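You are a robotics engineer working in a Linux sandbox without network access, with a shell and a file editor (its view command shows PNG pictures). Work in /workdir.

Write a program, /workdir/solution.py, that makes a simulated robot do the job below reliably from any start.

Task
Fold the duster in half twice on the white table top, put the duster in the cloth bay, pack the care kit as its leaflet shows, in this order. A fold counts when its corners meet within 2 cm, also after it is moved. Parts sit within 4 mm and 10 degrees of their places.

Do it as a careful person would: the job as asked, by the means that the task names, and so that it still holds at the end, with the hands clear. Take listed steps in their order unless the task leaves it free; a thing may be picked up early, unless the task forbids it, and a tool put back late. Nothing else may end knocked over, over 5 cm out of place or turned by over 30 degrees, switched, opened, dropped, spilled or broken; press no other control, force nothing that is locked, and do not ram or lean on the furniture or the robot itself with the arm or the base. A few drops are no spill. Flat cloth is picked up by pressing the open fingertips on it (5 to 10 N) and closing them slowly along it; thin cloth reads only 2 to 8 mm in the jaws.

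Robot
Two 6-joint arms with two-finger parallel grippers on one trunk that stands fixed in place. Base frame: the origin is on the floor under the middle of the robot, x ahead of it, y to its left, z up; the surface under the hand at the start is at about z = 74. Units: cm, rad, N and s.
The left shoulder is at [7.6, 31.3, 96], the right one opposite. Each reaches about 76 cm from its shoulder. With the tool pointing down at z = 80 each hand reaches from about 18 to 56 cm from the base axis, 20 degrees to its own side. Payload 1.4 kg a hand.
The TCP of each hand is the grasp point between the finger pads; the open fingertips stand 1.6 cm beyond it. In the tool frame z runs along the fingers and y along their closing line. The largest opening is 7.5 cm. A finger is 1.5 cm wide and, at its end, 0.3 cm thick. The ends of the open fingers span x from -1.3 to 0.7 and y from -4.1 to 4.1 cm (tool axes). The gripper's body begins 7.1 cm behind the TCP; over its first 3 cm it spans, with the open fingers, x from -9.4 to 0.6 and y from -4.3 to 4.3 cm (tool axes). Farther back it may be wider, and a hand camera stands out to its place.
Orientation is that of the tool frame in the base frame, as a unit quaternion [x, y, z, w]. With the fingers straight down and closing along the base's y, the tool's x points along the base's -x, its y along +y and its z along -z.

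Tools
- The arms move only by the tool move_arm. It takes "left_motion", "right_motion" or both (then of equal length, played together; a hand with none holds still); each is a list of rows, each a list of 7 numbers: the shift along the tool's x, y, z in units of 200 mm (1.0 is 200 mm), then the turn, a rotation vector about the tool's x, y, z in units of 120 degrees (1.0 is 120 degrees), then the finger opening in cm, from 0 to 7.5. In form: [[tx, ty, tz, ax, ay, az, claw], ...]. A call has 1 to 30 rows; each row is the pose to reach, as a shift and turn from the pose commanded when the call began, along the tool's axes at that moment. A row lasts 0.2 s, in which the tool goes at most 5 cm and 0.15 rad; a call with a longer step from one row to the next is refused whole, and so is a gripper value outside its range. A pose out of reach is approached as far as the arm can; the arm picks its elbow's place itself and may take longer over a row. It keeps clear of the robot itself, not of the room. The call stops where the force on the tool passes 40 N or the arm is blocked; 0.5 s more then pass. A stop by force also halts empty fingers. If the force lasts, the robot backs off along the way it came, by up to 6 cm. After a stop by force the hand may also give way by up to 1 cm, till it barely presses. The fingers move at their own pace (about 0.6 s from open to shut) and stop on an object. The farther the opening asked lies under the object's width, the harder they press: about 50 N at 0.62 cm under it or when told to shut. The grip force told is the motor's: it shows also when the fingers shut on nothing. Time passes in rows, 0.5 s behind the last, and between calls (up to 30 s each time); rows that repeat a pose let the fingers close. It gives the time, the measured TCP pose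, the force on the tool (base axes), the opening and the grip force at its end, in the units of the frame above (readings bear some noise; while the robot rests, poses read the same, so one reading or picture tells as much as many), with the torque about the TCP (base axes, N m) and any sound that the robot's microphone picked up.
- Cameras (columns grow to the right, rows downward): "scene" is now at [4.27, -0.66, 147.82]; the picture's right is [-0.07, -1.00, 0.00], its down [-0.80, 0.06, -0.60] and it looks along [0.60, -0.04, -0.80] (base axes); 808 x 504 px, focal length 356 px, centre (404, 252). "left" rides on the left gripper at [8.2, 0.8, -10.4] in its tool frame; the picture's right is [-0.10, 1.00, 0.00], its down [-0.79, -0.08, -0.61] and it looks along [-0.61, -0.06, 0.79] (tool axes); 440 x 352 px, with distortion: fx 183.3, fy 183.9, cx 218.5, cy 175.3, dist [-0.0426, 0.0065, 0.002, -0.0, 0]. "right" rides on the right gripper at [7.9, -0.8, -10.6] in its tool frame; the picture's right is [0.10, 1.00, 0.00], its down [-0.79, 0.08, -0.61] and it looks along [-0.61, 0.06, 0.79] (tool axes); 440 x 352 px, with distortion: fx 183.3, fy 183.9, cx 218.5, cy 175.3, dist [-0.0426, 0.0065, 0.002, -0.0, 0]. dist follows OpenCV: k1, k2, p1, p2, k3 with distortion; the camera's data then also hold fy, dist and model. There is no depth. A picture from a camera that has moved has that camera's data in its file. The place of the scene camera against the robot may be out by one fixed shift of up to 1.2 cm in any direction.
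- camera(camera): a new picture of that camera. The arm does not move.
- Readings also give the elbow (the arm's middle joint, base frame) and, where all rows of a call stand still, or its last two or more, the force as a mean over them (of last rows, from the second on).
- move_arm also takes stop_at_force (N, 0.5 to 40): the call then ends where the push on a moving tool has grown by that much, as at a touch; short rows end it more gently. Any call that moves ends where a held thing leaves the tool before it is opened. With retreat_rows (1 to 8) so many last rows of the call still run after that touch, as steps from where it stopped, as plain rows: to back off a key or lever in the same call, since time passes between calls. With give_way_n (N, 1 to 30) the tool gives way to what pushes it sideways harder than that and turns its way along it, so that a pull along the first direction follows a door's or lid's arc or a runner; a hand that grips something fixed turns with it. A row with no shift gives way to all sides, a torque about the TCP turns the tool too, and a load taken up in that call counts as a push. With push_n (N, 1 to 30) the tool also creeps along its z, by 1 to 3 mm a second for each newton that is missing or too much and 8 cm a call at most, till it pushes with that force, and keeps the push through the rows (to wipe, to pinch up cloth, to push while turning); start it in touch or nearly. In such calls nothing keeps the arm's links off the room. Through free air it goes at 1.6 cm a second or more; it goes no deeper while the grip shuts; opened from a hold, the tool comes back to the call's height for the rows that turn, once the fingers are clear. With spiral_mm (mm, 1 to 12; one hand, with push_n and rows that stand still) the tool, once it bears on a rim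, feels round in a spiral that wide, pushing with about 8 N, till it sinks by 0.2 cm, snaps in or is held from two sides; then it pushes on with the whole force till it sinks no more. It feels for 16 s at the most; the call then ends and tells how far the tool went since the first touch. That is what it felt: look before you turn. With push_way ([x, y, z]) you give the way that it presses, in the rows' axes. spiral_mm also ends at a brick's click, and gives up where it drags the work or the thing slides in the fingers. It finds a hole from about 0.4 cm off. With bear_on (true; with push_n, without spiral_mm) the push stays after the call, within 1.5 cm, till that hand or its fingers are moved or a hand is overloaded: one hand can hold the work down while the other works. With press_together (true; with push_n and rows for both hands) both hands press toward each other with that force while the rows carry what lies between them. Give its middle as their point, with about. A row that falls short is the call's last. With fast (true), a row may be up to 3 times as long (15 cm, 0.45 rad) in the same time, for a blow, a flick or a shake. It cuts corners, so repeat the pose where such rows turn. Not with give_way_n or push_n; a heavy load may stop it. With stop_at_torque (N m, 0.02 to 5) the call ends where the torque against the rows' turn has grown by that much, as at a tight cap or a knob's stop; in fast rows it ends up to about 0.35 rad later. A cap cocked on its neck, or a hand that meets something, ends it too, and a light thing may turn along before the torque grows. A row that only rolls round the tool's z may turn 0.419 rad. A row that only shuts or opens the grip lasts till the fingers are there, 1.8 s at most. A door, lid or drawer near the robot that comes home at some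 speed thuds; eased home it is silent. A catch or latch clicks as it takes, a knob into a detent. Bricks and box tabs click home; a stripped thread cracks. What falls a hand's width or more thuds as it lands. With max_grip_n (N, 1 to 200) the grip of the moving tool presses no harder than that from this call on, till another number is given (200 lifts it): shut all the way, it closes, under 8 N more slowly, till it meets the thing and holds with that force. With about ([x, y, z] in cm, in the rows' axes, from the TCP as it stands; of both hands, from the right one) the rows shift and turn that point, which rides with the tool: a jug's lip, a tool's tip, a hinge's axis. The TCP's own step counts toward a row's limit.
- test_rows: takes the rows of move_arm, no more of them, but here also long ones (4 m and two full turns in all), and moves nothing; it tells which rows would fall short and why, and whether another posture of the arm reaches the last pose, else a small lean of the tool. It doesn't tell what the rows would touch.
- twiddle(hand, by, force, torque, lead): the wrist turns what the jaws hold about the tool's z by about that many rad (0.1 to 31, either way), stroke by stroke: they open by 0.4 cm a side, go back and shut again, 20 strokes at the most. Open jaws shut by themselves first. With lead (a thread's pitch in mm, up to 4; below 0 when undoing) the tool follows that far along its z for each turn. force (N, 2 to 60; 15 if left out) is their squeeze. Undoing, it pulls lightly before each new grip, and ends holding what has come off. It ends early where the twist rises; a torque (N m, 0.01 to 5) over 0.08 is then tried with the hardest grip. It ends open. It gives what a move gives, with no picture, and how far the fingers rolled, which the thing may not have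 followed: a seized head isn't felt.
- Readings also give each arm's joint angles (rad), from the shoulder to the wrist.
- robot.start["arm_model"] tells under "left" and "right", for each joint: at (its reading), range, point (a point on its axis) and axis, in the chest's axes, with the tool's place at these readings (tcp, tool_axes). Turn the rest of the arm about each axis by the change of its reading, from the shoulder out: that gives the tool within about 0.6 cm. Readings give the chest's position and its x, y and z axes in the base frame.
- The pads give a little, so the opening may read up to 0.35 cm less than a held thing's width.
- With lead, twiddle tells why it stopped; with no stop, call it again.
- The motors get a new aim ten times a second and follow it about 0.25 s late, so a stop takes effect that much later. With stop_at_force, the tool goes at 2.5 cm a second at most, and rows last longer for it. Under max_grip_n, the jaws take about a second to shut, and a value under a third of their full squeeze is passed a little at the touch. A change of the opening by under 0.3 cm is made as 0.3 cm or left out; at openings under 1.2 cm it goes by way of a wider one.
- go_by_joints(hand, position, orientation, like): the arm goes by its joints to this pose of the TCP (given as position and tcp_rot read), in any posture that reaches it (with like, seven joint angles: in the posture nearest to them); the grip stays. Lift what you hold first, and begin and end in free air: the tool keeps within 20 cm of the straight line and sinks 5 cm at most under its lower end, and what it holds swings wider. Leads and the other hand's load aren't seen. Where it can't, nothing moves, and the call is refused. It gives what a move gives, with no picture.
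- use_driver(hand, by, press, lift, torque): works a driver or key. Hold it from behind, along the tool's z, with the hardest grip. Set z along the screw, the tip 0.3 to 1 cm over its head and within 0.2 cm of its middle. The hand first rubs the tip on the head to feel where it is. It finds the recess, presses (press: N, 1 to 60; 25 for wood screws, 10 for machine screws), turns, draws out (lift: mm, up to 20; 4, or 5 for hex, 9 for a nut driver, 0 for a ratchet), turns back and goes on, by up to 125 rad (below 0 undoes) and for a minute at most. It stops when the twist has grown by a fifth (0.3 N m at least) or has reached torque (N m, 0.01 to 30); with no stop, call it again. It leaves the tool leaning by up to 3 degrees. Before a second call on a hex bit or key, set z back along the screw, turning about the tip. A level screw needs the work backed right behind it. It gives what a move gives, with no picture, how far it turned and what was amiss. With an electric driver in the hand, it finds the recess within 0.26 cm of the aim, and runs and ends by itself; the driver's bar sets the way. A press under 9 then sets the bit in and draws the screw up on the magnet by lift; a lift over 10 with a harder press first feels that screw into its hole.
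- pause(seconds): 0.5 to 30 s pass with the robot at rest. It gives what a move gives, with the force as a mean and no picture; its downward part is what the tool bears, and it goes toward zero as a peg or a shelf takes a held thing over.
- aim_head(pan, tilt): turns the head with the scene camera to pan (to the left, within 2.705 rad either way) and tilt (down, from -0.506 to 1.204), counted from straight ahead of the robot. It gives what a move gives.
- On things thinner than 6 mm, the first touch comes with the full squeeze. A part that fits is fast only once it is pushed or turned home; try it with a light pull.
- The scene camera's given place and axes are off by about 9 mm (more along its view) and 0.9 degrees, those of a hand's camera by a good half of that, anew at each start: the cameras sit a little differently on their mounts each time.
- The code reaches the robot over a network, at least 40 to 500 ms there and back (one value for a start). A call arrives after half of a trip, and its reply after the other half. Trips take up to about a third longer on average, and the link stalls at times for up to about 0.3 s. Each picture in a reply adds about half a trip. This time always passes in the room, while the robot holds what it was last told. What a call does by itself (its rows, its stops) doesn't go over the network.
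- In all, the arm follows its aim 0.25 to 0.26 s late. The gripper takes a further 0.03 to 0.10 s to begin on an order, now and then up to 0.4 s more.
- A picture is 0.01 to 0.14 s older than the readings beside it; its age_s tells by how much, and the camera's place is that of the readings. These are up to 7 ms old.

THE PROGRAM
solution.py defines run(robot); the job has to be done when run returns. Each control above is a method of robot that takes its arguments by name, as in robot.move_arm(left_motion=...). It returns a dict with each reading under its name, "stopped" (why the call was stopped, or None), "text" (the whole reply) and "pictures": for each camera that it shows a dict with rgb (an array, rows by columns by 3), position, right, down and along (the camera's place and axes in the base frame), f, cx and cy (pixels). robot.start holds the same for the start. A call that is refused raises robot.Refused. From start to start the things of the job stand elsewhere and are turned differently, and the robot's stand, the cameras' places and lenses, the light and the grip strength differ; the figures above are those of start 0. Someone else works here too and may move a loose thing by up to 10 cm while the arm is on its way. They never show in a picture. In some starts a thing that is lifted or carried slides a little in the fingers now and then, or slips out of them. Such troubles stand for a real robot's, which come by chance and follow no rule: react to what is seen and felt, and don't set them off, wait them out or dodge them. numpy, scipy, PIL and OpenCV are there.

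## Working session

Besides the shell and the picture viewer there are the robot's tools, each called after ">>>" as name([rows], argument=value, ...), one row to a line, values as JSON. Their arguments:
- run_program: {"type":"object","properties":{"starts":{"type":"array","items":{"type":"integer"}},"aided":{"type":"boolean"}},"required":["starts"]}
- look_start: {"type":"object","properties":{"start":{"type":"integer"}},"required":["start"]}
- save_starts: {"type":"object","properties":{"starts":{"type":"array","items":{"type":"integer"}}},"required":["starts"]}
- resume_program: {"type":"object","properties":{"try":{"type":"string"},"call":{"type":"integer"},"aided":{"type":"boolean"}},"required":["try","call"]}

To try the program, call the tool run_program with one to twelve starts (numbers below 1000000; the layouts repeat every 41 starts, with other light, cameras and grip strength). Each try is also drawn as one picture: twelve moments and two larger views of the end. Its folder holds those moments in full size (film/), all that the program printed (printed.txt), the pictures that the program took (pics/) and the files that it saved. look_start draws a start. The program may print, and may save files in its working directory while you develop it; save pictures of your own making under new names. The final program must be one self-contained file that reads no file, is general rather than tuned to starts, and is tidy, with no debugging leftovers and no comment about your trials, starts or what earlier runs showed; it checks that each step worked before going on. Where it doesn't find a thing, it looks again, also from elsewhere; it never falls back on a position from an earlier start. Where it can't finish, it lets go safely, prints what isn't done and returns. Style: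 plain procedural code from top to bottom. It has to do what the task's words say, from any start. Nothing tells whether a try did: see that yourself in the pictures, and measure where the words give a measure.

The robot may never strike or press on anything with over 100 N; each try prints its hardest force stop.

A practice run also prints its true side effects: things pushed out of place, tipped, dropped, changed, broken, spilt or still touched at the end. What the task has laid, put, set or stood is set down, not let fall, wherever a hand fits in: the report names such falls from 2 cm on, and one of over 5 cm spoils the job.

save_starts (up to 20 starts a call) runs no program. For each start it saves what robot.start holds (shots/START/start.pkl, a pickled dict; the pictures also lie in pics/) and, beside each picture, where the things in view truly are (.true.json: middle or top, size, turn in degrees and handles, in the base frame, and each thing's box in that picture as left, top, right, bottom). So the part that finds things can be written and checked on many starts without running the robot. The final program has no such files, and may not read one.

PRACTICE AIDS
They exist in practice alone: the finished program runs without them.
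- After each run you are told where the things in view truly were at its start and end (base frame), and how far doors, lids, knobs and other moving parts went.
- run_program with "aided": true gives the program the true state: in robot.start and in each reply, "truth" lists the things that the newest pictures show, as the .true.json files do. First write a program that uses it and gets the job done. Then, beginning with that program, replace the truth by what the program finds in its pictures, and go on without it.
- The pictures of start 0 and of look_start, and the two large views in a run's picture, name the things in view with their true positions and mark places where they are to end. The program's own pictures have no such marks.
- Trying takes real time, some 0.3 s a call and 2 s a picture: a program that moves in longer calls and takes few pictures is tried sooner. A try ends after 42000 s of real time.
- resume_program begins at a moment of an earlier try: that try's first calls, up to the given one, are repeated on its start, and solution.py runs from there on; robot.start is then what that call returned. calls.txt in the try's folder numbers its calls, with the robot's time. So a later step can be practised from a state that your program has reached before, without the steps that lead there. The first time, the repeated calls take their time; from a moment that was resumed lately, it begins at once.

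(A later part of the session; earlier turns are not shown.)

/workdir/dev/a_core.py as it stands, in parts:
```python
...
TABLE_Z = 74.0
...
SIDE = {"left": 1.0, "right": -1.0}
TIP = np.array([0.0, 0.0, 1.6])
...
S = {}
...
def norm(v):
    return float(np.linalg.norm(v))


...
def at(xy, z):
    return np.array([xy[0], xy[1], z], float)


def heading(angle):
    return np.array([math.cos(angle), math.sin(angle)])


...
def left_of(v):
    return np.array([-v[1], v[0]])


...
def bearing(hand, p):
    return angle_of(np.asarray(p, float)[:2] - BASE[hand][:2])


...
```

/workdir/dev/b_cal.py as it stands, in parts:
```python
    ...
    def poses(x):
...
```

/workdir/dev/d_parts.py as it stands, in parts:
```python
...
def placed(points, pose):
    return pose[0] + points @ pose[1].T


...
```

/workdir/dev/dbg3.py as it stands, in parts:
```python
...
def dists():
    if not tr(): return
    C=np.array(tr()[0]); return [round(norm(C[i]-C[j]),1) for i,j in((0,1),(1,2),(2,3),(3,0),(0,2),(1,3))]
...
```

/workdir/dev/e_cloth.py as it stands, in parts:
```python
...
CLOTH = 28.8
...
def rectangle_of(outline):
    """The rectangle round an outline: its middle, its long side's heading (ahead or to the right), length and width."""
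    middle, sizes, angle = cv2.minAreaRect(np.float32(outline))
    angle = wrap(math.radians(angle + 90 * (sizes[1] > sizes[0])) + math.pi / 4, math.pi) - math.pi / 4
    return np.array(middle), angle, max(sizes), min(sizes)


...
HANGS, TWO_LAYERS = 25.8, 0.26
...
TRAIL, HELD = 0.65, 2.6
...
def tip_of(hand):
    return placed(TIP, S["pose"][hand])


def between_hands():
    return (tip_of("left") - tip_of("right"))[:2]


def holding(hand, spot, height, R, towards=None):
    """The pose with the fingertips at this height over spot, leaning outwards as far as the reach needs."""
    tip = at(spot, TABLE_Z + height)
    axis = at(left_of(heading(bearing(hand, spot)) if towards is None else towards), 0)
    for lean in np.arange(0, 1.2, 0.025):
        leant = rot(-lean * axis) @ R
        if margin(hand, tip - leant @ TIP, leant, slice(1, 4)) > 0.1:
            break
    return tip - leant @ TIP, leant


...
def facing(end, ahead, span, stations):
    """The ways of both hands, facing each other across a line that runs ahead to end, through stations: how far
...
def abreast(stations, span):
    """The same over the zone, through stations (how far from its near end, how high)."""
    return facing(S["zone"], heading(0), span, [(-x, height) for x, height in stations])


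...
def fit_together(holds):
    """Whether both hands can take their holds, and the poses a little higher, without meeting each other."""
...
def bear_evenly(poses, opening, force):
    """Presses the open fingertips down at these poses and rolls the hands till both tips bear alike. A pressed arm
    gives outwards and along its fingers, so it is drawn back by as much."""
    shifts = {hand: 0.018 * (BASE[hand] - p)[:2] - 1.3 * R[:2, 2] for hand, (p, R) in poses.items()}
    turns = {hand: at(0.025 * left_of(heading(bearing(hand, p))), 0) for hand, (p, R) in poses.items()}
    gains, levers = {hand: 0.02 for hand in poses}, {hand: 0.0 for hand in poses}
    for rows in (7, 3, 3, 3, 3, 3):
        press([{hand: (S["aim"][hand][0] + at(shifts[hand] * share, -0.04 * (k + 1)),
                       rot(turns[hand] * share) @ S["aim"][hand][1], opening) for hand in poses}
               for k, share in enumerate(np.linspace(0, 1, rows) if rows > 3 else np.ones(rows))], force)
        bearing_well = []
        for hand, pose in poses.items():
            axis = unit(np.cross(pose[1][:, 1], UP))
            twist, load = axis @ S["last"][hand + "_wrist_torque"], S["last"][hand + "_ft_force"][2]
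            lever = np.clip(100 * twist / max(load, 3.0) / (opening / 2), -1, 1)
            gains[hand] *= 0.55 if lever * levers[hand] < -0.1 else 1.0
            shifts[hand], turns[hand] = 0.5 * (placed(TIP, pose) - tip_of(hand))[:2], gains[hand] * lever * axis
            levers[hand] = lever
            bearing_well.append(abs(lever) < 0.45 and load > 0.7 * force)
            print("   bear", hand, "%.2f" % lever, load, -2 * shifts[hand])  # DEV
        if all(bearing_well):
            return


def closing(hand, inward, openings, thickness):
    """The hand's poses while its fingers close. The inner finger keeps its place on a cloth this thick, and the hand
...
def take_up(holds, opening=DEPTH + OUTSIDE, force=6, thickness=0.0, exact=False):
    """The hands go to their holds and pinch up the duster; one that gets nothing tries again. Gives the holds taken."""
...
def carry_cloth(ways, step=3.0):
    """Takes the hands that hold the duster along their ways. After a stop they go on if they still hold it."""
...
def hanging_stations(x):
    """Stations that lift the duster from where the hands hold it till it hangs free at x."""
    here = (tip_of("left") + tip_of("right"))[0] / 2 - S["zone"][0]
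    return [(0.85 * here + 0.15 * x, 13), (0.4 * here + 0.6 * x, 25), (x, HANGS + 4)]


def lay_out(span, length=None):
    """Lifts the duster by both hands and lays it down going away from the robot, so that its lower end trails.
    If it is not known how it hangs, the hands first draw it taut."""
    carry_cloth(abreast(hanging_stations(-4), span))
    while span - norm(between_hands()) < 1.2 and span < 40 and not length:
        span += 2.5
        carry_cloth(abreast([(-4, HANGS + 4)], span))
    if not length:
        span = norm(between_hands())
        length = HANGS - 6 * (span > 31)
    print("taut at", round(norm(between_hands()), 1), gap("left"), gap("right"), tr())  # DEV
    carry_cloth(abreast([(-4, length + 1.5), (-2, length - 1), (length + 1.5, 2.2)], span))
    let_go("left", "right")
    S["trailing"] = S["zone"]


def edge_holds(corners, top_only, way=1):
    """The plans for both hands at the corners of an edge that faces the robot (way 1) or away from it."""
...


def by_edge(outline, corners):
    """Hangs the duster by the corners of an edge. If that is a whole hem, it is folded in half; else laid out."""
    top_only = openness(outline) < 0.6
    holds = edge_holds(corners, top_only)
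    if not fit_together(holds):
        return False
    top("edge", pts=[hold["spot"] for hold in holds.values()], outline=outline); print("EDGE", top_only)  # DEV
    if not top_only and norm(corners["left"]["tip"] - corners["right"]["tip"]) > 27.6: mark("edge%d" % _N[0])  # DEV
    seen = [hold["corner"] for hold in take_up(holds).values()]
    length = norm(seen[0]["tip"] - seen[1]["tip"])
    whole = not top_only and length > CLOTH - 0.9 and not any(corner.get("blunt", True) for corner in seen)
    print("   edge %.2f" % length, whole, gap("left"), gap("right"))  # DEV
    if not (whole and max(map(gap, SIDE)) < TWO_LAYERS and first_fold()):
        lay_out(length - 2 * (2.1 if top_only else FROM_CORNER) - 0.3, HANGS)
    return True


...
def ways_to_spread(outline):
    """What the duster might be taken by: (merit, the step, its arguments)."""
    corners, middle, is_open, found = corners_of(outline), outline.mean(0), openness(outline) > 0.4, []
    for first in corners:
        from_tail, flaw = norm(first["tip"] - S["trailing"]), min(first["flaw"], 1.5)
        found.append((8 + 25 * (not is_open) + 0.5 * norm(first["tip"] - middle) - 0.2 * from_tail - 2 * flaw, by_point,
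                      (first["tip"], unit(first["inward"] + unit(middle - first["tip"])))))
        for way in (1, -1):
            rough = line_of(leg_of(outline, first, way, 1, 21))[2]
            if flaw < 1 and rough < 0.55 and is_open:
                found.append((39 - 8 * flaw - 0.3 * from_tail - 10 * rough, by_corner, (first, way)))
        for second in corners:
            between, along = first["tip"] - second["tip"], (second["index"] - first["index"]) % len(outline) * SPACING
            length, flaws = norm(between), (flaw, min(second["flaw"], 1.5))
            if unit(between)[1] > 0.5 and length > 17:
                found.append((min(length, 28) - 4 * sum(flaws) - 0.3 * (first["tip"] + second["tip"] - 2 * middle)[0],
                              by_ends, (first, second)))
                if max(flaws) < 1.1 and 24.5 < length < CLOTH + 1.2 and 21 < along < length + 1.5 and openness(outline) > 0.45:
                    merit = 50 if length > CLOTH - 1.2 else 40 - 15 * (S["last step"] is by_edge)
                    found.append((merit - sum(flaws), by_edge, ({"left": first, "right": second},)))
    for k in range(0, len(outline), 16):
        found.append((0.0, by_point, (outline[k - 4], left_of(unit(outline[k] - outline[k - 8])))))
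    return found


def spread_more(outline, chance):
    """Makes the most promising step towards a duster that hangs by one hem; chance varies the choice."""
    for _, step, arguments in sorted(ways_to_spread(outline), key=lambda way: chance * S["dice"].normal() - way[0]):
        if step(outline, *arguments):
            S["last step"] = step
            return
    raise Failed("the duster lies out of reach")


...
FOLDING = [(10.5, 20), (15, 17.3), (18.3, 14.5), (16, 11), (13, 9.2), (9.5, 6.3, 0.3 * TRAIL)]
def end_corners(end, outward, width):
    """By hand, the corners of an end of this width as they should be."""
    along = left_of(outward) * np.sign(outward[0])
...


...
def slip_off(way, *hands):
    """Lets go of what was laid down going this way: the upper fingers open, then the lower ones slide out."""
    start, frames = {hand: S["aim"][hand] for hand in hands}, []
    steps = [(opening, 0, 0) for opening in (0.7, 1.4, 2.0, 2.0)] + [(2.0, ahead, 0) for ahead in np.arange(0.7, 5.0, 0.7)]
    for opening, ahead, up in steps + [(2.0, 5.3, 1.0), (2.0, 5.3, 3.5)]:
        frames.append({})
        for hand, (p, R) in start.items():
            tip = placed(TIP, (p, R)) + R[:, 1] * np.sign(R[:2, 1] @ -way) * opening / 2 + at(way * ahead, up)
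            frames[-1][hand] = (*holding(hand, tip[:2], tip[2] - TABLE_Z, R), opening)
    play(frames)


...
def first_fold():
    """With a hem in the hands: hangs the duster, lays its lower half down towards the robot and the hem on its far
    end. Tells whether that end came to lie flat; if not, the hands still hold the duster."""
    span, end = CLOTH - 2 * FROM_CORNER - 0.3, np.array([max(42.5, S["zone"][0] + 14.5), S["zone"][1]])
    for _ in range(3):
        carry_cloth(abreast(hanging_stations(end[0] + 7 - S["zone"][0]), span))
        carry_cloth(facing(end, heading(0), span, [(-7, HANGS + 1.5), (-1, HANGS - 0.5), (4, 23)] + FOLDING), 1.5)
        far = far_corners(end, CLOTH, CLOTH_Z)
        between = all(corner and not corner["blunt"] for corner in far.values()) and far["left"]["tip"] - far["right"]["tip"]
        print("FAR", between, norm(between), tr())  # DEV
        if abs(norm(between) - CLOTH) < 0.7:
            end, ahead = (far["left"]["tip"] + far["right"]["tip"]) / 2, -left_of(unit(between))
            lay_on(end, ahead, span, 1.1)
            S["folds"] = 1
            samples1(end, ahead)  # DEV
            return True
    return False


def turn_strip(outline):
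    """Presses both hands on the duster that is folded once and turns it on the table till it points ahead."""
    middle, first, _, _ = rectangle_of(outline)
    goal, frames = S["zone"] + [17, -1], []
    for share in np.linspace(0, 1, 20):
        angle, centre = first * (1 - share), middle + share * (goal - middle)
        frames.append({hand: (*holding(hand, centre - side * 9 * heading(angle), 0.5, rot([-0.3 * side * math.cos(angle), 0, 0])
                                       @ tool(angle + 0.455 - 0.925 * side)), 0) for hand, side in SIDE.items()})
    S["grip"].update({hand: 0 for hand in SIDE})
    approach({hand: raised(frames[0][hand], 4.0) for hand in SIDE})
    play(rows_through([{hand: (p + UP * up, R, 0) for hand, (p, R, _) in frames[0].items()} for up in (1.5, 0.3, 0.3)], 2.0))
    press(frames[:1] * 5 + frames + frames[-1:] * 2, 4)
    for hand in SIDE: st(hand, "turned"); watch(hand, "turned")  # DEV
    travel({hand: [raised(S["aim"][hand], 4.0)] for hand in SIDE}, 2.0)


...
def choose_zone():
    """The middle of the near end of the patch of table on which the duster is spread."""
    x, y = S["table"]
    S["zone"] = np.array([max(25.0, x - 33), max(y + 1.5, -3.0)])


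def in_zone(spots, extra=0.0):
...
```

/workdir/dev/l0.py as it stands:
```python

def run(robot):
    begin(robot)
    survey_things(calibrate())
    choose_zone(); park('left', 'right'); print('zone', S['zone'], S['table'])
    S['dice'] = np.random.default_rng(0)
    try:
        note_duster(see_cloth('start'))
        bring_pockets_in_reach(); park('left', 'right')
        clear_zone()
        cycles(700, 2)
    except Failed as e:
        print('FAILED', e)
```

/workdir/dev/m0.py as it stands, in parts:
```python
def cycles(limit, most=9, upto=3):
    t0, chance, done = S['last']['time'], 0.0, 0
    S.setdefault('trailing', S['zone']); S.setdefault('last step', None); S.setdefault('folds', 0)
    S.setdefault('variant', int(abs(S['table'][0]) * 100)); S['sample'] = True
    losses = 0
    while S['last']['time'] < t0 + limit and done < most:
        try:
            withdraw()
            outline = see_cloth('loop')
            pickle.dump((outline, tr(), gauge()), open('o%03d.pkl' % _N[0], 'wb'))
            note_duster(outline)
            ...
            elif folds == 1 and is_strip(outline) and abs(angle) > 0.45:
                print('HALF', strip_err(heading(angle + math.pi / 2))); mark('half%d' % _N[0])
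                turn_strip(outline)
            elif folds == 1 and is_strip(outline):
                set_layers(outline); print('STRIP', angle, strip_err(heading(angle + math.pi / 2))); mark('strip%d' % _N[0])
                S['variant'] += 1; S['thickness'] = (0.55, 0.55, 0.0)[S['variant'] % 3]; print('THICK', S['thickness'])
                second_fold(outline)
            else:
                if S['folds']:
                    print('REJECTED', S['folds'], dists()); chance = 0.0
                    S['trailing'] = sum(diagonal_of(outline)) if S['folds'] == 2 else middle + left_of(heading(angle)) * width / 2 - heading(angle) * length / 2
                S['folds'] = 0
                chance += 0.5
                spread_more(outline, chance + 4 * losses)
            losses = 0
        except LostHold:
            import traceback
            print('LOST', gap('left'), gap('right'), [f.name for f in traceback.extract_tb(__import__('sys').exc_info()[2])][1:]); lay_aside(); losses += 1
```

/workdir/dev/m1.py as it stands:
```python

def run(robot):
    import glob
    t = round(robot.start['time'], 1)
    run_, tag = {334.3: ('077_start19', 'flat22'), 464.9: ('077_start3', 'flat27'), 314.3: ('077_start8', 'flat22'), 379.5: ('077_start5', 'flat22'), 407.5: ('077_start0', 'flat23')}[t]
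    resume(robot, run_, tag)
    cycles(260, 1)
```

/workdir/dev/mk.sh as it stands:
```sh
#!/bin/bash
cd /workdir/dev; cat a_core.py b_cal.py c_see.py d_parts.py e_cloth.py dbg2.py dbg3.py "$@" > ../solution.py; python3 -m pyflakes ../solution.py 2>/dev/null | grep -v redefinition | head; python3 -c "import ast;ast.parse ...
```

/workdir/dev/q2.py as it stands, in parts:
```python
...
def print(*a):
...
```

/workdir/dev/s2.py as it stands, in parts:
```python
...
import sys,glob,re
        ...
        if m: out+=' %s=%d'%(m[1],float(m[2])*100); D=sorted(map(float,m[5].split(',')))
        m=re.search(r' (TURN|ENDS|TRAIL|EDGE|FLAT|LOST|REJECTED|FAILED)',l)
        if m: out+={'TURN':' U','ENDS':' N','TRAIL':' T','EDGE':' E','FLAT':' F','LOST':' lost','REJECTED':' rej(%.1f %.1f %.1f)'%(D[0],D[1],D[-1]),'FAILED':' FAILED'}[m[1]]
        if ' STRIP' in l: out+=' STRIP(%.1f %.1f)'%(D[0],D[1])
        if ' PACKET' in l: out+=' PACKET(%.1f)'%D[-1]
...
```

>>> resume_program(try="077_start19", call=258, aided=true)

```text
start 19: the program crashed; ended at 376 s after 35 calls; force stops 0; side effects: none; picture: runs/078_start19/film.png
truly, at the start (base frame, cm): duster middle [38.8, -13.2, 76.4], its own corners [[33.3, -15.1, 74.1], [42.2, -20.6, 74.1], [32.4, -17.3, 76.2], [33.2, -2.7, 74.1]], 21% lying open; white table top top [51.0, -12.0, 74.0], turned -90.0 degrees; cloth bay top [44.5, -44.5, 74.4], turned -90.0 degrees; worktop oil bottle middle [29.2, 7.9, 79.6], turned 62.0 degrees; green beeswax tin middle [35.1, 36.2, 76.3], turned -107.0 degrees; touch up pot middle [64.1, 17.1, 76.9], turned 35.0 degrees; cork block middle [43.6, 33.5, 77.7], turned 102.0 degrees; brown filler stick middle [60.0, 7.6, 77.0], turned -118.0 degrees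; white filler stick middle [46.5, 17.9, 77.0], turned 102.0 degrees; black filler stick middle [39.0, 10.3, 77.0], turned -2.0 degrees; yellow filler stick middle [20.8, 27.5, 77.0], turned -172.0 degrees; care kit caddy middle [38.1, -44.5, 75.7], turned -90.0 degrees; folded shorts middle [36.0, 68.8, 76.4], turned -89.0 degrees; folded shorts middle [35.4, 67.9, 74.8], turned -91.0 degrees
truly, at the end (base frame, cm): duster middle [42.6, -4.1, 74.2], its own corners [[57.0, 10.6, 74.5], [57.1, -17.3, 74.1], [28.4, -19.0, 74.3], [28.7, 10.4, 74.1]], 98% lying open; white table top top [51.0, -12.0, 74.0], turned -90.0 degrees; cloth bay top [44.5, -44.5, 74.4], turned -90.0 degrees; worktop oil bottle middle [29.2, 28.0, 79.6], turned 103.0 degrees; green beeswax tin middle [35.1, 36.2, 76.3], turned -107.0 degrees; touch up pot middle [53.8, 31.9, 76.9], turned 54.0 degrees; cork block middle [43.6, 33.5, 77.7], turned 102.0 degrees; brown filler stick middle [49.8, 24.0, 77.0], turned -96.0 degrees; white filler stick middle [51.2, 40.2, 77.0], turned 104.0 degrees; black filler stick middle [39.3, 23.9, 77.0], turned -9.0 degrees; yellow filler stick middle [20.8, 27.5, 77.0], turned -172.0 degrees; care kit caddy middle [38.1, -44.5, 75.7], turned -90.0 degrees; folded shorts middle [36.0, 68.8, 76.4], turned -89.0 degrees; folded shorts middle [35.4, 67.9, 74.8], turned -91.0 degrees
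Traceback (most recent call last):
  File "solution.py", line 2470, in run
    cycles(260, 1)
    ~~~~~~^^^^^^^^
  File "solution.py", line 2459, in cycles
    spread_more(outline, chance + 4 * losses)
    ~~~~~~~~~~~^^^^^^^^^^^^^^^^^^^^^^^^^^^^^^
  File "solution.py", line 2093, in spread_more
    if step(outline, *arguments):
       ~~~~^^^^^^^^^^^^^^^^^^^^^
  File "solution.py", line 1975, in by_edge
    if not top_only and norm(corners["left"]["tip"] - corners["right"]["tip"]) > 27.6: mark("edge%d" % _N[0])  # DEV
                                                                                       ~~~~^^^^^^^^^^^^^^^^^^
  File "solution.py", line 2368, in mark
    note(S['robot'].pause(seconds=0.5)); dump(tag); print('MARK',tag)
                                         ~~~~^^^^^
  File "solution.py", line 2334, in dump
    pickle.dump({k:v for k,v in S.items() if k not in('robot','last')},open(f'state_{tag}.pkl','wb'))
    ~~~~~~~~~~~^^^^^^^^^^^^^^^^^^^^^^^^^^^^^^^^^^^^^^^^^^^^^^^^^^^^^^^^^^^^^^^^^^^^^^^^^^^^^^^^^^^^^^
_pickle.PicklingError: Can't pickle <function by_edge at 0x7efc3a6b6b60>: import of module '<run_path>' failed
```

```bash
cd /workdir/dev; sed -i 's/(S\["last step"\] is by_edge)/S["by edge before"]/; s/S\["last step"\] = step/S["by edge before"] = step is by_edge/' e_cloth.py; sed -i "s/S.setdefault('last step', None)/S.setdefault('by edge before', False)/" m0.py; ./mk.sh m0.py m1.py
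```

```text
(no output)
```

>>> resume_program(try="077_start19", call=258, aided=true)

```text
start 19: the program ran to its end; ended at 613 s after 172 calls; force stops 0; side effects: none; picture: runs/079_start19/film.png
truly, at the start (base frame, cm): duster middle [38.8, -13.2, 76.4], its own corners [[33.3, -15.1, 74.1], [42.2, -20.6, 74.1], [32.4, -17.3, 76.2], [33.2, -2.7, 74.1]], 21% lying open; white table top top [51.0, -12.0, 74.0], turned -90.0 degrees; cloth bay top [44.5, -44.5, 74.4], turned -90.0 degrees; worktop oil bottle middle [29.2, 7.9, 79.6], turned 62.0 degrees; green beeswax tin middle [35.1, 36.2, 76.3], turned -107.0 degrees; touch up pot middle [64.1, 17.1, 76.9], turned 35.0 degrees; cork block middle [43.6, 33.5, 77.7], turned 102.0 degrees; brown filler stick middle [60.0, 7.6, 77.0], turned -118.0 degrees; white filler stick middle [46.5, 17.9, 77.0], turned 102.0 degrees; black filler stick middle [39.0, 10.3, 77.0], turned -2.0 degrees; yellow filler stick middle [20.8, 27.5, 77.0], turned -172.0 degrees; care kit caddy middle [38.1, -44.5, 75.7], turned -90.0 degrees; folded shorts middle [36.0, 68.8, 76.4], turned -89.0 degrees; folded shorts middle [35.4, 67.9, 74.8], turned -91.0 degrees
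truly, at the end (base frame, cm): duster middle [46.5, 10.3, 74.8], its own corners [[42.1, -7.9, 75.0], [32.0, 14.9, 74.1], [39.1, 20.7, 74.1], [60.6, 3.8, 74.7]], 62% lying open; white table top top [51.0, -12.0, 74.0], turned -90.0 degrees; cloth bay top [44.5, -44.5, 74.4], turned -90.0 degrees; worktop oil bottle middle [29.2, 28.0, 79.6], turned 103.0 degrees; green beeswax tin middle [35.1, 36.2, 76.3], turned -107.0 degrees; touch up pot middle [53.8, 31.9, 76.9], turned 54.0 degrees; cork block middle [43.6, 33.5, 77.7], turned 102.0 degrees; brown filler stick middle [49.8, 24.0, 77.0], turned -96.0 degrees; black filler stick middle [39.3, 23.9, 77.0], turned -9.0 degrees; yellow filler stick middle [20.8, 27.5, 77.0], turned -172.0 degrees
```

```bash
cd /workdir; grep -v "   bear" runs/079_start19/log.txt | cut -c1-230 | head -120
```

```text
 334.3 top 1 loop ([[28.4, 12.2, 74.1], [28.4, -16.1, 76.0], [56.2, -17.5, 74.1], [56.7, 10.2, 75.2]], 0.97, 76.0) area 835 [28.4, 27.9, 27.7, 28.4, 40.7, 38.6]
 334.3 top 2 edge ([[28.4, 12.2, 74.1], [28.4, -16.1, 76.0], [56.2, -17.5, 74.1], [56.7, 10.2, 75.2]], 0.97, 76.0) area 835 [28.4, 27.9, 27.7, 28.4, 40.7, 38.6]
 334.3 EDGE False
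 335.9 MARK edge2
 342.0 corner left 0.81 [27.33 12.14] [-0.2  0.5] -0.06 (0, array([ 0.1, -0.4])) 
 342.0 corner right 0.63 [ 27.02 -16.39] [-0.8 -0.3] 0.00 (1, array([1. , 0.6])) BLUNT
 353.6    pinch left [28.51 11.22] down [-0.11  0.1  -0.29] got [ 2.05  0.08 -0.31] gap 0.17 (0, array([-3.2,  0.6]))
 353.6    pinch right [ 27.55 -15.22] down [-0.04 -0.16  0.5 ] got [ 1.86 -0.06  0.52] gap 0.17 (1, array([-2.1, -0.5]))
 353.6    edge 29.34 False 0.17 0.17
 356.4 taut at 26.2 0.17 0.17 ([[28.4, 12.2, 74.1], [28.4, -16.1, 76.0], [56.2, -17.5, 74.1], [56.7, 10.2, 75.2]], 0.97, 76.0)
 371.0 top 5 loop ([[54.9, 10.8, 74.1], [56.9, -16.8, 74.1], [31.5, -20.2, 74.1], [29.3, 9.2, 74.7]], 0.92, 75.1) area 781 [27.7, 25.6, 29.5, 25.7, 38.8, 37.9]
 371.0 top 6 edge ([[54.9, 10.8, 74.1], [56.9, -16.8, 74.1], [31.5, -20.2, 74.1], [29.3, 9.2, 74.7]], 0.92, 75.1) area 781 [27.7, 25.6, 29.5, 25.7, 38.8, 37.9]
 371.0 EDGE False
 372.5 MARK edge6
 383.9 corner left 0.81 [26.8   9.56] [-0.2  0.1] 0.06 (3, array([ 1.5, -0.4])) 
 383.9 corner right 0.79 [ 28.92 -19.85] [-0.8 -0.1] 0.00 (2, array([ 2.2, -0.2])) 
 399.7    pinch left [28.12  8.39] down [-0.06  0.15 -0.34] got [ 2.1   0.08 -0.32] gap 0.23 (3, array([-2.1,  0.6]))
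 399.7    pinch right [ 29.35 -18.39] down [ 0.05 -0.09  0.49] got [1.86 0.29 0.61] gap 0.19 (2, array([-0.8, -2. ]))
 399.7    edge 29.64 True 0.23 0.19
 410.4 corner left 0.76 [42.5 11.4] [-3.   1.8] 0.00 (0, array([-0.1, -0.4])) 
 410.4 corner right 0.71 [ 42.5 -17.4] [-2.1  1.4] 0.12 (1, array([0.7, 0.3])) 
 410.4 FAR [-0.9 29.2] 29.2138665705175 ([[40.6, 12.8, 74.3], [42.3, -15.7, 74.1], [34.6, -18.3, 79.4], [34.1, 9.4, 81.7]], 0.45, 82.8)
 413.8 down ([[40.4, 12.9, 74.2], [43.9, -15.2, 74.1], [38.7, -16.8, 74.6], [38.6, 10.8, 76.5]], 0.45, 77.4) [28.3, 5.5, 27.7, 3.6, 29.8, 26.6] 0.21 tip [37.15 11.54 75.4 ]
 413.8 [-0.57 -0.24 -0.79] tip-end [-2.4  13.02] 12.85
 413.8 down ([[40.4, 12.9, 74.2], [43.9, -15.2, 74.1], [38.7, -16.8, 74.6], [38.6, 10.8, 76.5]], 0.45, 77.4) [28.3, 5.5, 27.7, 3.6, 29.8, 26.6] 0.19 tip [ 37.87 -14.31  75.71]
 413.8 [-0.59  0.2  -0.78] tip-end [ -2.47 -12.84] 12.85
 417.3 released ([[40.5, 12.9, 74.1], [43.4, -15.5, 74.1], [39.3, -16.3, 75.4], [38.1, 11.1, 74.5]], 0.45, 75.8) [28.5, 4.4, 27.4, 3.0, 29.3, 27.1] 1.97 tip [41.48 11.77 79.34]
 417.3 released ([[40.5, 12.9, 74.1], [43.4, -15.5, 74.1], [39.3, -16.3, 75.4], [38.1, 11.1, 74.5]], 0.45, 75.8) [28.5, 4.4, 27.4, 3.0, 29.3, 27.1] 1.97 tip [ 42.39 -14.3   79.24]
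 417.3 FOLDED (-2.5 -1.7 0.4) (-4.1 -0.7 1.3)
 420.6 ONELEFT None
 422.8 ONERIGHT None
 432.9 top 19 loop ([[40.5, 12.9, 74.1], [43.4, -15.5, 74.1], [39.3, -16.3, 75.4], [38.1, 11.1, 74.5]], 0.45, 75.8) area 368 [28.5, 4.4, 27.4, 3.0, 29.3, 27.1]
 432.9 is_strip 12.932534217834473 29.66425895690918 0.9586577211492028
 432.9 is_strip 12.932534217834473 29.66425895690918 0.9586577211492028
 432.9 REJECTED 1 [28.5, 4.4, 27.4, 3.0, 29.3, 27.1]
 432.9 top 20 turn ([[40.5, 12.9, 74.1], [43.4, -15.5, 74.1], [39.3, -16.3, 75.4], [38.1, 11.1, 74.5]], 0.45, 75.8) area 368 [28.5, 4.4, 27.4, 3.0, 29.3, 27.1]
 432.9 TURN left -1
 439.8 corner left 0.81 [39.22 12.84] [0.1 0.7] 0.00 (0, array([-0. , -0.6])) 
 455.6    pinch left [36.41 11.19] down [-0.27  0.1  -0.27] got [ 0.19 -0.24 -0.29] gap 0.23 (3, array([1. , 0.3]))
 455.6    pinch right [38.52 -7.4 ] down [ 0.13 -0.12  0.77] got [-0.07  0.08  0.72] gap 0.21 (2, array([ 0.4, -8.8]))
 474.7 top 22 loop ([[32.1, -0.4, 74.9], [55.8, -12.4, 74.1], [60.7, 0.5, 74.7], [44.4, 15.7, 76.0]], 0.76, 77.2) area 641 [26.6, 13.8, 22.3, 20.3, 28.6, 30.4]
 474.7 top 23 turn ([[32.1, -0.4, 74.9], [55.8, -12.4, 74.1], [60.7, 0.5, 74.7], [44.4, 15.7, 76.0]], 0.76, 77.2) area 641 [26.6, 13.8, 22.3, 20.3, 28.6, 30.4]
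 474.7 TURN left 1
 480.7 corner left 0.81 [31.63 -0.01] [-0.5  0. ] 0.00 (0, array([-0.2, -0.4])) 
 497.0    PLAY stopped in row 3 (left hand): the held thing left the tool; the commanded pose is now the measured one []
 497.0    pinch left [33.08  0.33] down [-0.11  0.33 -0.45] got [ 1.37  0.86 -0.41] gap 0.0 (0, array([-2.7, -3.3]))
 497.0    pinch right [49.62 -8.48] down [-0.02  0.02  0.63] got [0.12 0.16 0.64] gap 0.19 (1, array([ 6.4, -3.2]))
 498.1 corner left 0.62 [31.13 -0.01] [-0.3 -1.7] 0.00 (0, array([ 0.7, -0.5])) BLUNT
 513.2    pinch left [32.78 -1.37] down [-0.1   0.17 -0.44] got [ 1.55  0.9  -0.39] gap 0.25 (0, array([-2.4, -3.4]))
 531.2 top 26 loop ([[28.5, -12.8, 75.1], [50.0, -16.4, 75.0], [67.4, -1.4, 74.2], [41.8, 12.1, 75.0]], 0.86, 76.8) area 739 [21.8, 23.0, 29.0, 28.2, 40.5, 29.7]
 531.2 top 27 edge ([[28.5, -12.8, 75.1], [50.0, -16.4, 75.0], [67.4, -1.4, 74.2], [41.8, 12.1, 75.0]], 0.86, 76.8) area 739 [21.8, 23.0, 29.0, 28.2, 40.5, 29.7]
 531.2 EDGE False
 532.7 MARK edge27
 544.5 corner left 0.77 [41.03 12.35] [-0.3  0.9] 0.06 (3, array([-0.1, -1.1])) BLUNT
 544.5 corner right 0.67 [ 27.3  -13.03] [-0.4  0. ] 0.03 (0, array([0.4, 0.3])) BLUNT
 559.5    pinch left [41.31 11.36] down [ 0.07  0.04 -0.53] got [ 1.88 -0.85 -0.54] gap 0.15 (3, array([-2.1,  1.7]))
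 559.5    pinch right [ 28.76 -12.35] down [ 0.02 -0.01  0.49] got [ 1.7  -0.81  0.55] gap 0.21 (0, array([-3.1,  0.9]))
 559.5    edge 29.69 False 0.15 0.21
 562.9 taut at 26.5 0.15 0.21 ([[28.5, -12.8, 75.1], [50.0, -16.4, 75.0], [67.4, -1.4, 74.2], [41.8, 12.1, 75.0]], 0.86, 76.8)
 577.4 top 30 loop ([[56.8, -18.7, 75.3], [30.2, -18.1, 74.1], [32.2, 9.5, 74.1], [55.6, 9.8, 74.1]], 0.91, 75.8) area 779 [26.6, 27.7, 23.4, 28.6, 37.4, 37.7]
 577.4 top 31 turn ([[56.8, -18.7, 75.3], [30.2, -18.1, 74.1], [32.2, 9.5, 74.1], [55.6, 9.8, 74.1]], 0.91, 75.8) area 779 [26.6, 27.7, 23.4, 28.6, 37.4, 37.7]
 577.4 TURN right -1
 585.5 corner right 0.80 [ 29.4 -19.8] [-0.9  0.3] -0.06 (1, array([0.5, 1.4])) 
 600.4    pinch right [ 29.83 -18.04] down [ 0.01 -0.06  0.54] got [1.97 0.27 0.53] gap 0.17 (1, array([-2.5, -0.2]))
 600.4    pinch left [31.62  2.14] down [-0.21  0.25 -0.41] got [-0.37 -0.29 -0.41] gap 0.19 (2, array([-0.3,  7.8]))
```

```bash
cd /workdir; W=1900 FULL=1 python3 dev/sel.py '.' 250 '079_start19:1:19'
```

```text
(no output)
```

View /tmp/m.png

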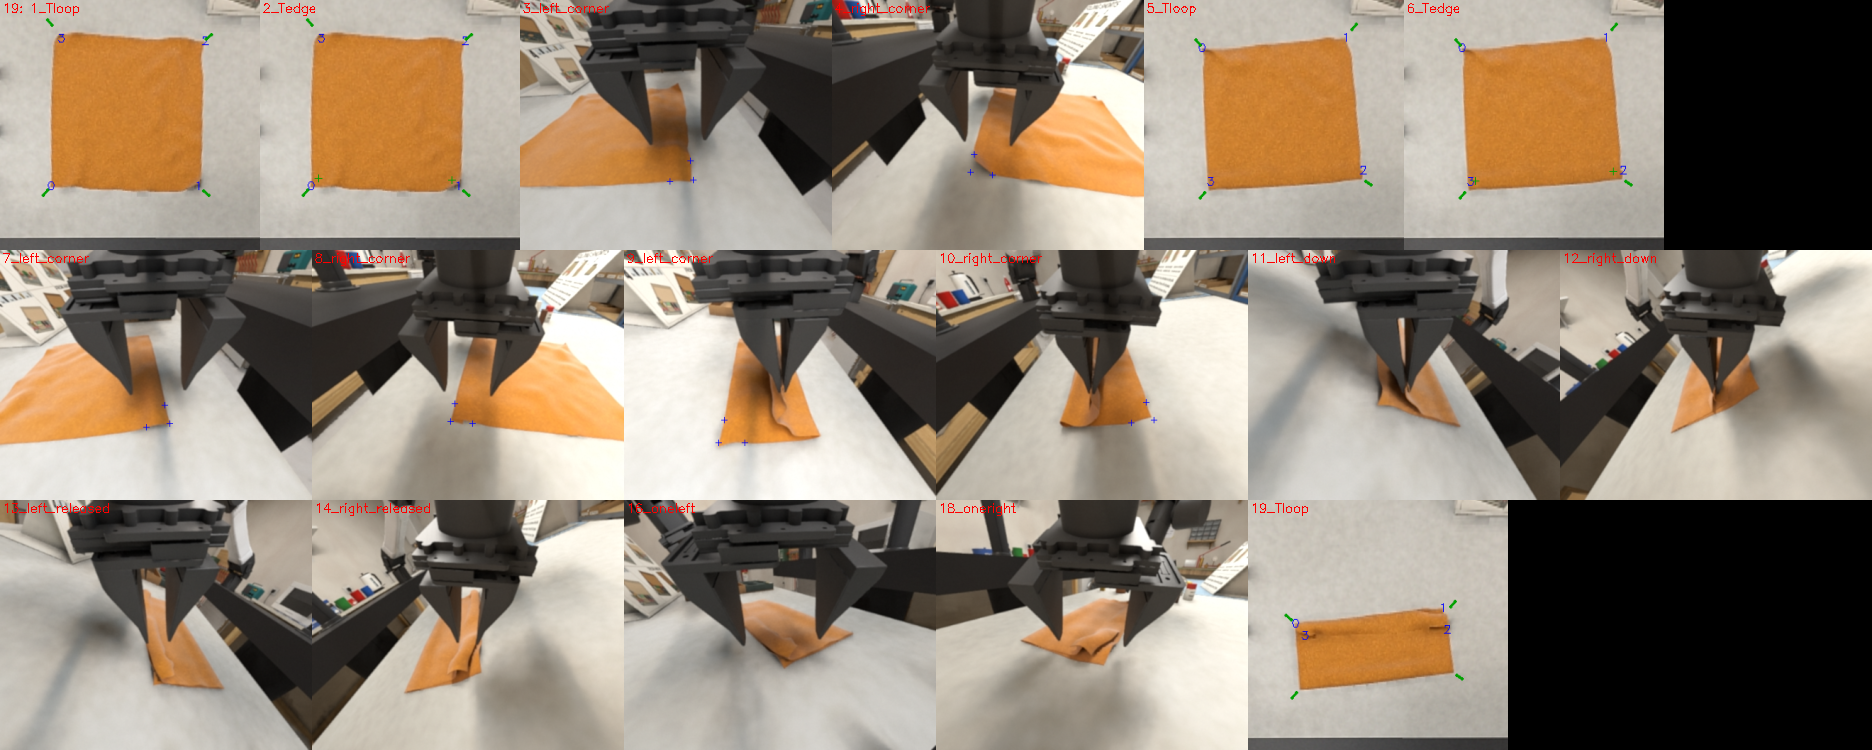

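```bash
cd /workdir; python3 - <<'EOF'
import glob,re,numpy as np
for d in sorted(glob.glob('runs/077*')):
    z={'left':[],'right':[]}
    for l in open(d+'/log.txt'):
        m=re.search(r'pinch (\w+) \[([^\]]*)\] down \[([^\]]*)\]',l)
        if m: z[m[1]].append([*map(float,m[2].split()),float(m[3].split()[2])])
    out=d[-8:]
    for h in z:
        a=np.array(z[h]); n=a[a[:,0]<36]; f=a[a[:,0]>42]
        out+='  %s near %.2f±%.2f far %.2f±%.2f'%(h,np.median(n[:,2]),n[:,2].std(),np.median(f[:,2]) if len(f) else 9,f[:,2].std() if len(f) else 0)
    print(out)
EOF
W=1900 python3 dev/sel.py 'Tloop|corner' 220 '079_start19:22:40'
```

```text
7_start0  left near 0.01±0.06 far 0.17±0.08  right near 0.07±0.04 far 0.10±0.06
_start10  left near -0.22±0.05 far -0.32±0.06  right near 0.04±0.03 far 0.08±0.04
_start11  left near 0.13±0.06 far 0.10±0.11  right near 0.19±0.06 far 0.27±0.05
_start19  left near -0.39±0.10 far -0.62±0.08  right near 0.49±0.03 far 0.65±0.07
_start21  left near -0.17±0.02 far -0.09±0.07  right near 0.28±0.12 far 0.42±0.09
_start22  left near -0.08±0.05 far 0.01±0.09  right near 0.03±0.03 far 0.08±0.08
_start24  left near 0.10±0.10 far 0.50±0.13  right near 0.08±0.01 far 0.03±0.10
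_start25  left near -0.13±0.02 far -0.08±0.04  right near -0.10±0.04 far 0.06±0.07
_start26  left near -0.23±0.10 far -0.32±0.06  right near 0.45±0.09 far 0.65±0.09
7_start3  left near 0.11±0.04 far 0.17±0.04  right near -0.11±0.06 far -0.06±0.04
7_start5  left near nan±nan far 0.24±0.01  right near 0.52±0.05 far 0.64±0.06
7_start8  left near 0.10±0.05 far 0.04±0.05  right near -0.25±0.03 far -0.23±0.03
numpy/_core/fromnumeric.py:3860: RuntimeWarning: Mean of empty slice.
  return _methods._mean(a, axis=axis, dtype=dtype,
numpy/_core/_methods.py:144: RuntimeWarning: invalid value encountered in scalar divide
  ret = ret.dtype.type(ret / rcount)
numpy/_core/_methods.py:222: RuntimeWarning: Degrees of freedom <= 0 for slice
  ret = _var(a, axis=axis, dtype=dtype, out=out, ddof=ddof,
numpy/_core/_methods.py:180: RuntimeWarning: invalid value encountered in divide
  arrmean = um.true_divide(arrmean, div, out=arrmean,
numpy/_core/_methods.py:214: RuntimeWarning: invalid value encountered in scalar divide
  ret = ret.dtype.type(ret / rcount)
```

View /tmp/m.png

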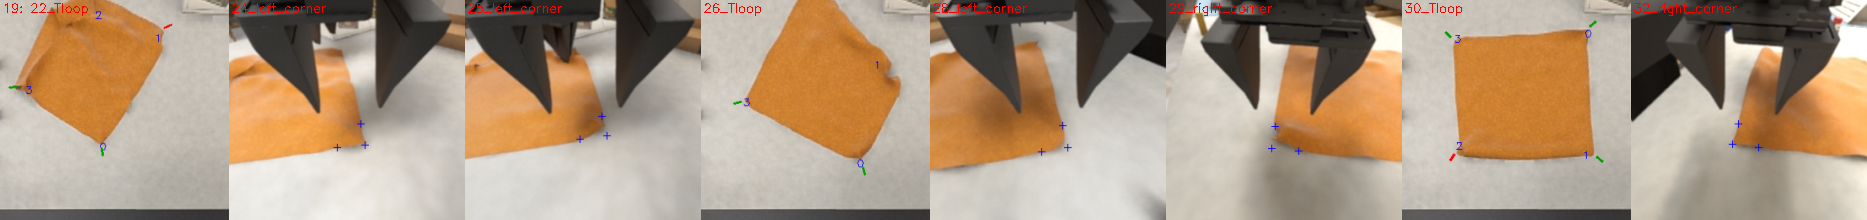

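```bash
cd /workdir/dev; python3 - <<'EOF'
s=open('e_cloth.py').read()
def rep(a,b):
    global s
    assert s.count(a)==1,(a,s.count(a)); s=s.replace(a,b)
rep('''    tip = at(spot, TABLE_Z + height)
    axis = at(left_of(heading(bearing(hand, spot)) if towards''','''    tip = at(spot, S["felt table"][hand] + height)
    axis = at(left_of(heading(bearing(hand, spot)) if towards''')
rep('''holding(hand, tip[:2], tip[2] - TABLE_Z, R), opening)''','''holding(hand, tip[:2], tip[2] - S["felt table"][hand], R), opening)''')
rep('''        if all(bearing_well):
            return
''','''        if all(bearing_well):
            break
    for hand, pose in poses.items():
        S["felt table"][hand] = TABLE_Z + np.clip((tip_of(hand) - placed(TIP, pose))[2] - 0.1, -0.7, 0.7)
''')
rep('''    carry_cloth(abreast(hanging_stations(-4), span))
    while span - norm(between_hands()) < 1.2 and span < 40 and not length:
        span += 2.5
        carry_cloth(abreast([(-4, HANGS + 4)], span))
''','''    first = 21.0 - S["zone"][0] if length else -4.0
    carry_cloth(abreast(hanging_stations(first), span))
    while span - norm(between_hands()) < 1.2 and span < 40 and not length:
        span += 2.5
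        carry_cloth(abreast([(first, HANGS + 4)], span))
''')
rep('''    carry_cloth(abreast([(-4, length + 1.5), (-2, length - 1), (length + 1.5, 2.2)], span))
''','''    # The lower end first only grazes the table, so that it trails and does not tuck under.
    carry_cloth(abreast([(first, length + 0.8)] * 4 + [(5, length - 0.9), (9, length - 3), (length + 3, 2.2)], span), 2.0)
''')
rep('''length > CLOTH - 0.9 and''','''length > CLOTH - 0.6 and''')
rep('''FROM_CORNER) - 0.3, HANGS)''','''FROM_CORNER) - 0.6, HANGS - top_only)''')
rep('''abreast(hanging_stations(end[0] + 7 - S["zone"][0]), span))
        carry_cloth(facing(end, heading(0), span, [(-7, HANGS + 1.5), (-1, HANGS - 0.5), (4, 23)] + FOLDING), 1.5)''','''abreast(hanging_stations(end[0] + 8 - S["zone"][0]), span))
        carry_cloth(facing(end, heading(0), span, [(-8, HANGS + 0.8)] * 4 + [(1, HANGS - 0.9), (5, 23)] + FOLDING), 1.5)''')
rep('''abs(norm(between) - CLOTH) < 0.7''','''abs(norm(between) - CLOTH - 0.3) < 0.8''')
rep('''def turn_strip(outline):''','''def unfold(outline):
    """Takes the top layer of a first fold that has gone wrong and lays the duster out again."""
    middle, angle, length, width = rectangle_of(outline)
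    ahead = heading(angle + math.pi / 2)
    holds = edge_holds(end_corners(middle + ahead * width / 2, ahead, length), True, -1)
    print("UNFOLD")  # DEV
    if fit_together(holds):
        take_up(holds)
        lay_out(CLOTH - 4.8, HANGS - 1)


def turn_strip(outline):''')
rep('''    S["zone"] = np.array([max(25.0, x - 33), max(y + 1.5, -3.0)])
''','''    S["zone"] = np.array([max(25.0, x - 33), max(y + 1.5, -3.0)])
    S["felt table"] = {hand: TABLE_Z for hand in SIDE}
''')
open('e_cloth.py','w').write(s)
s=open('m0.py').read()
rep('''            else:
                if S['folds']:''','''            elif folds == 1 and abs(angle) > 1.1 and length > 27 and width < 18:
                print('REJECTED', 1, dists()); S['folds'] = 0
                unfold(outline)
            else:
                if S['folds']:''')
rep("S.setdefault('folds', 0)","S.setdefault('folds', 0); S.setdefault('felt table', {hand: TABLE_Z for hand in SIDE})")
open('m0.py','w').write(s)
s=open('s2.py').read()
rep("""r' (TURN|ENDS|TRAIL|EDGE|FLAT|LOST|REJECTED|FAILED)',l)""","""r' (TURN|ENDS|TRAIL|EDGE|FLAT|LOST|REJECTED|FAILED|UNFOLD|FAR)',l)""")
rep("""'FLAT':' F',""","""'FLAT':' F','UNFOLD':' unf','FAR':' f',""")
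rep("""        if ' STRIP' in l:""","""        if ' FOLDED' in l: out+=' FOLDED'+l.split('FOLDED')[1]
        if ' STRIP' in l:""")
open('s2.py','w').write(s)
EOF
./mk.sh m0.py l0.py
```

```text
(no output)
```

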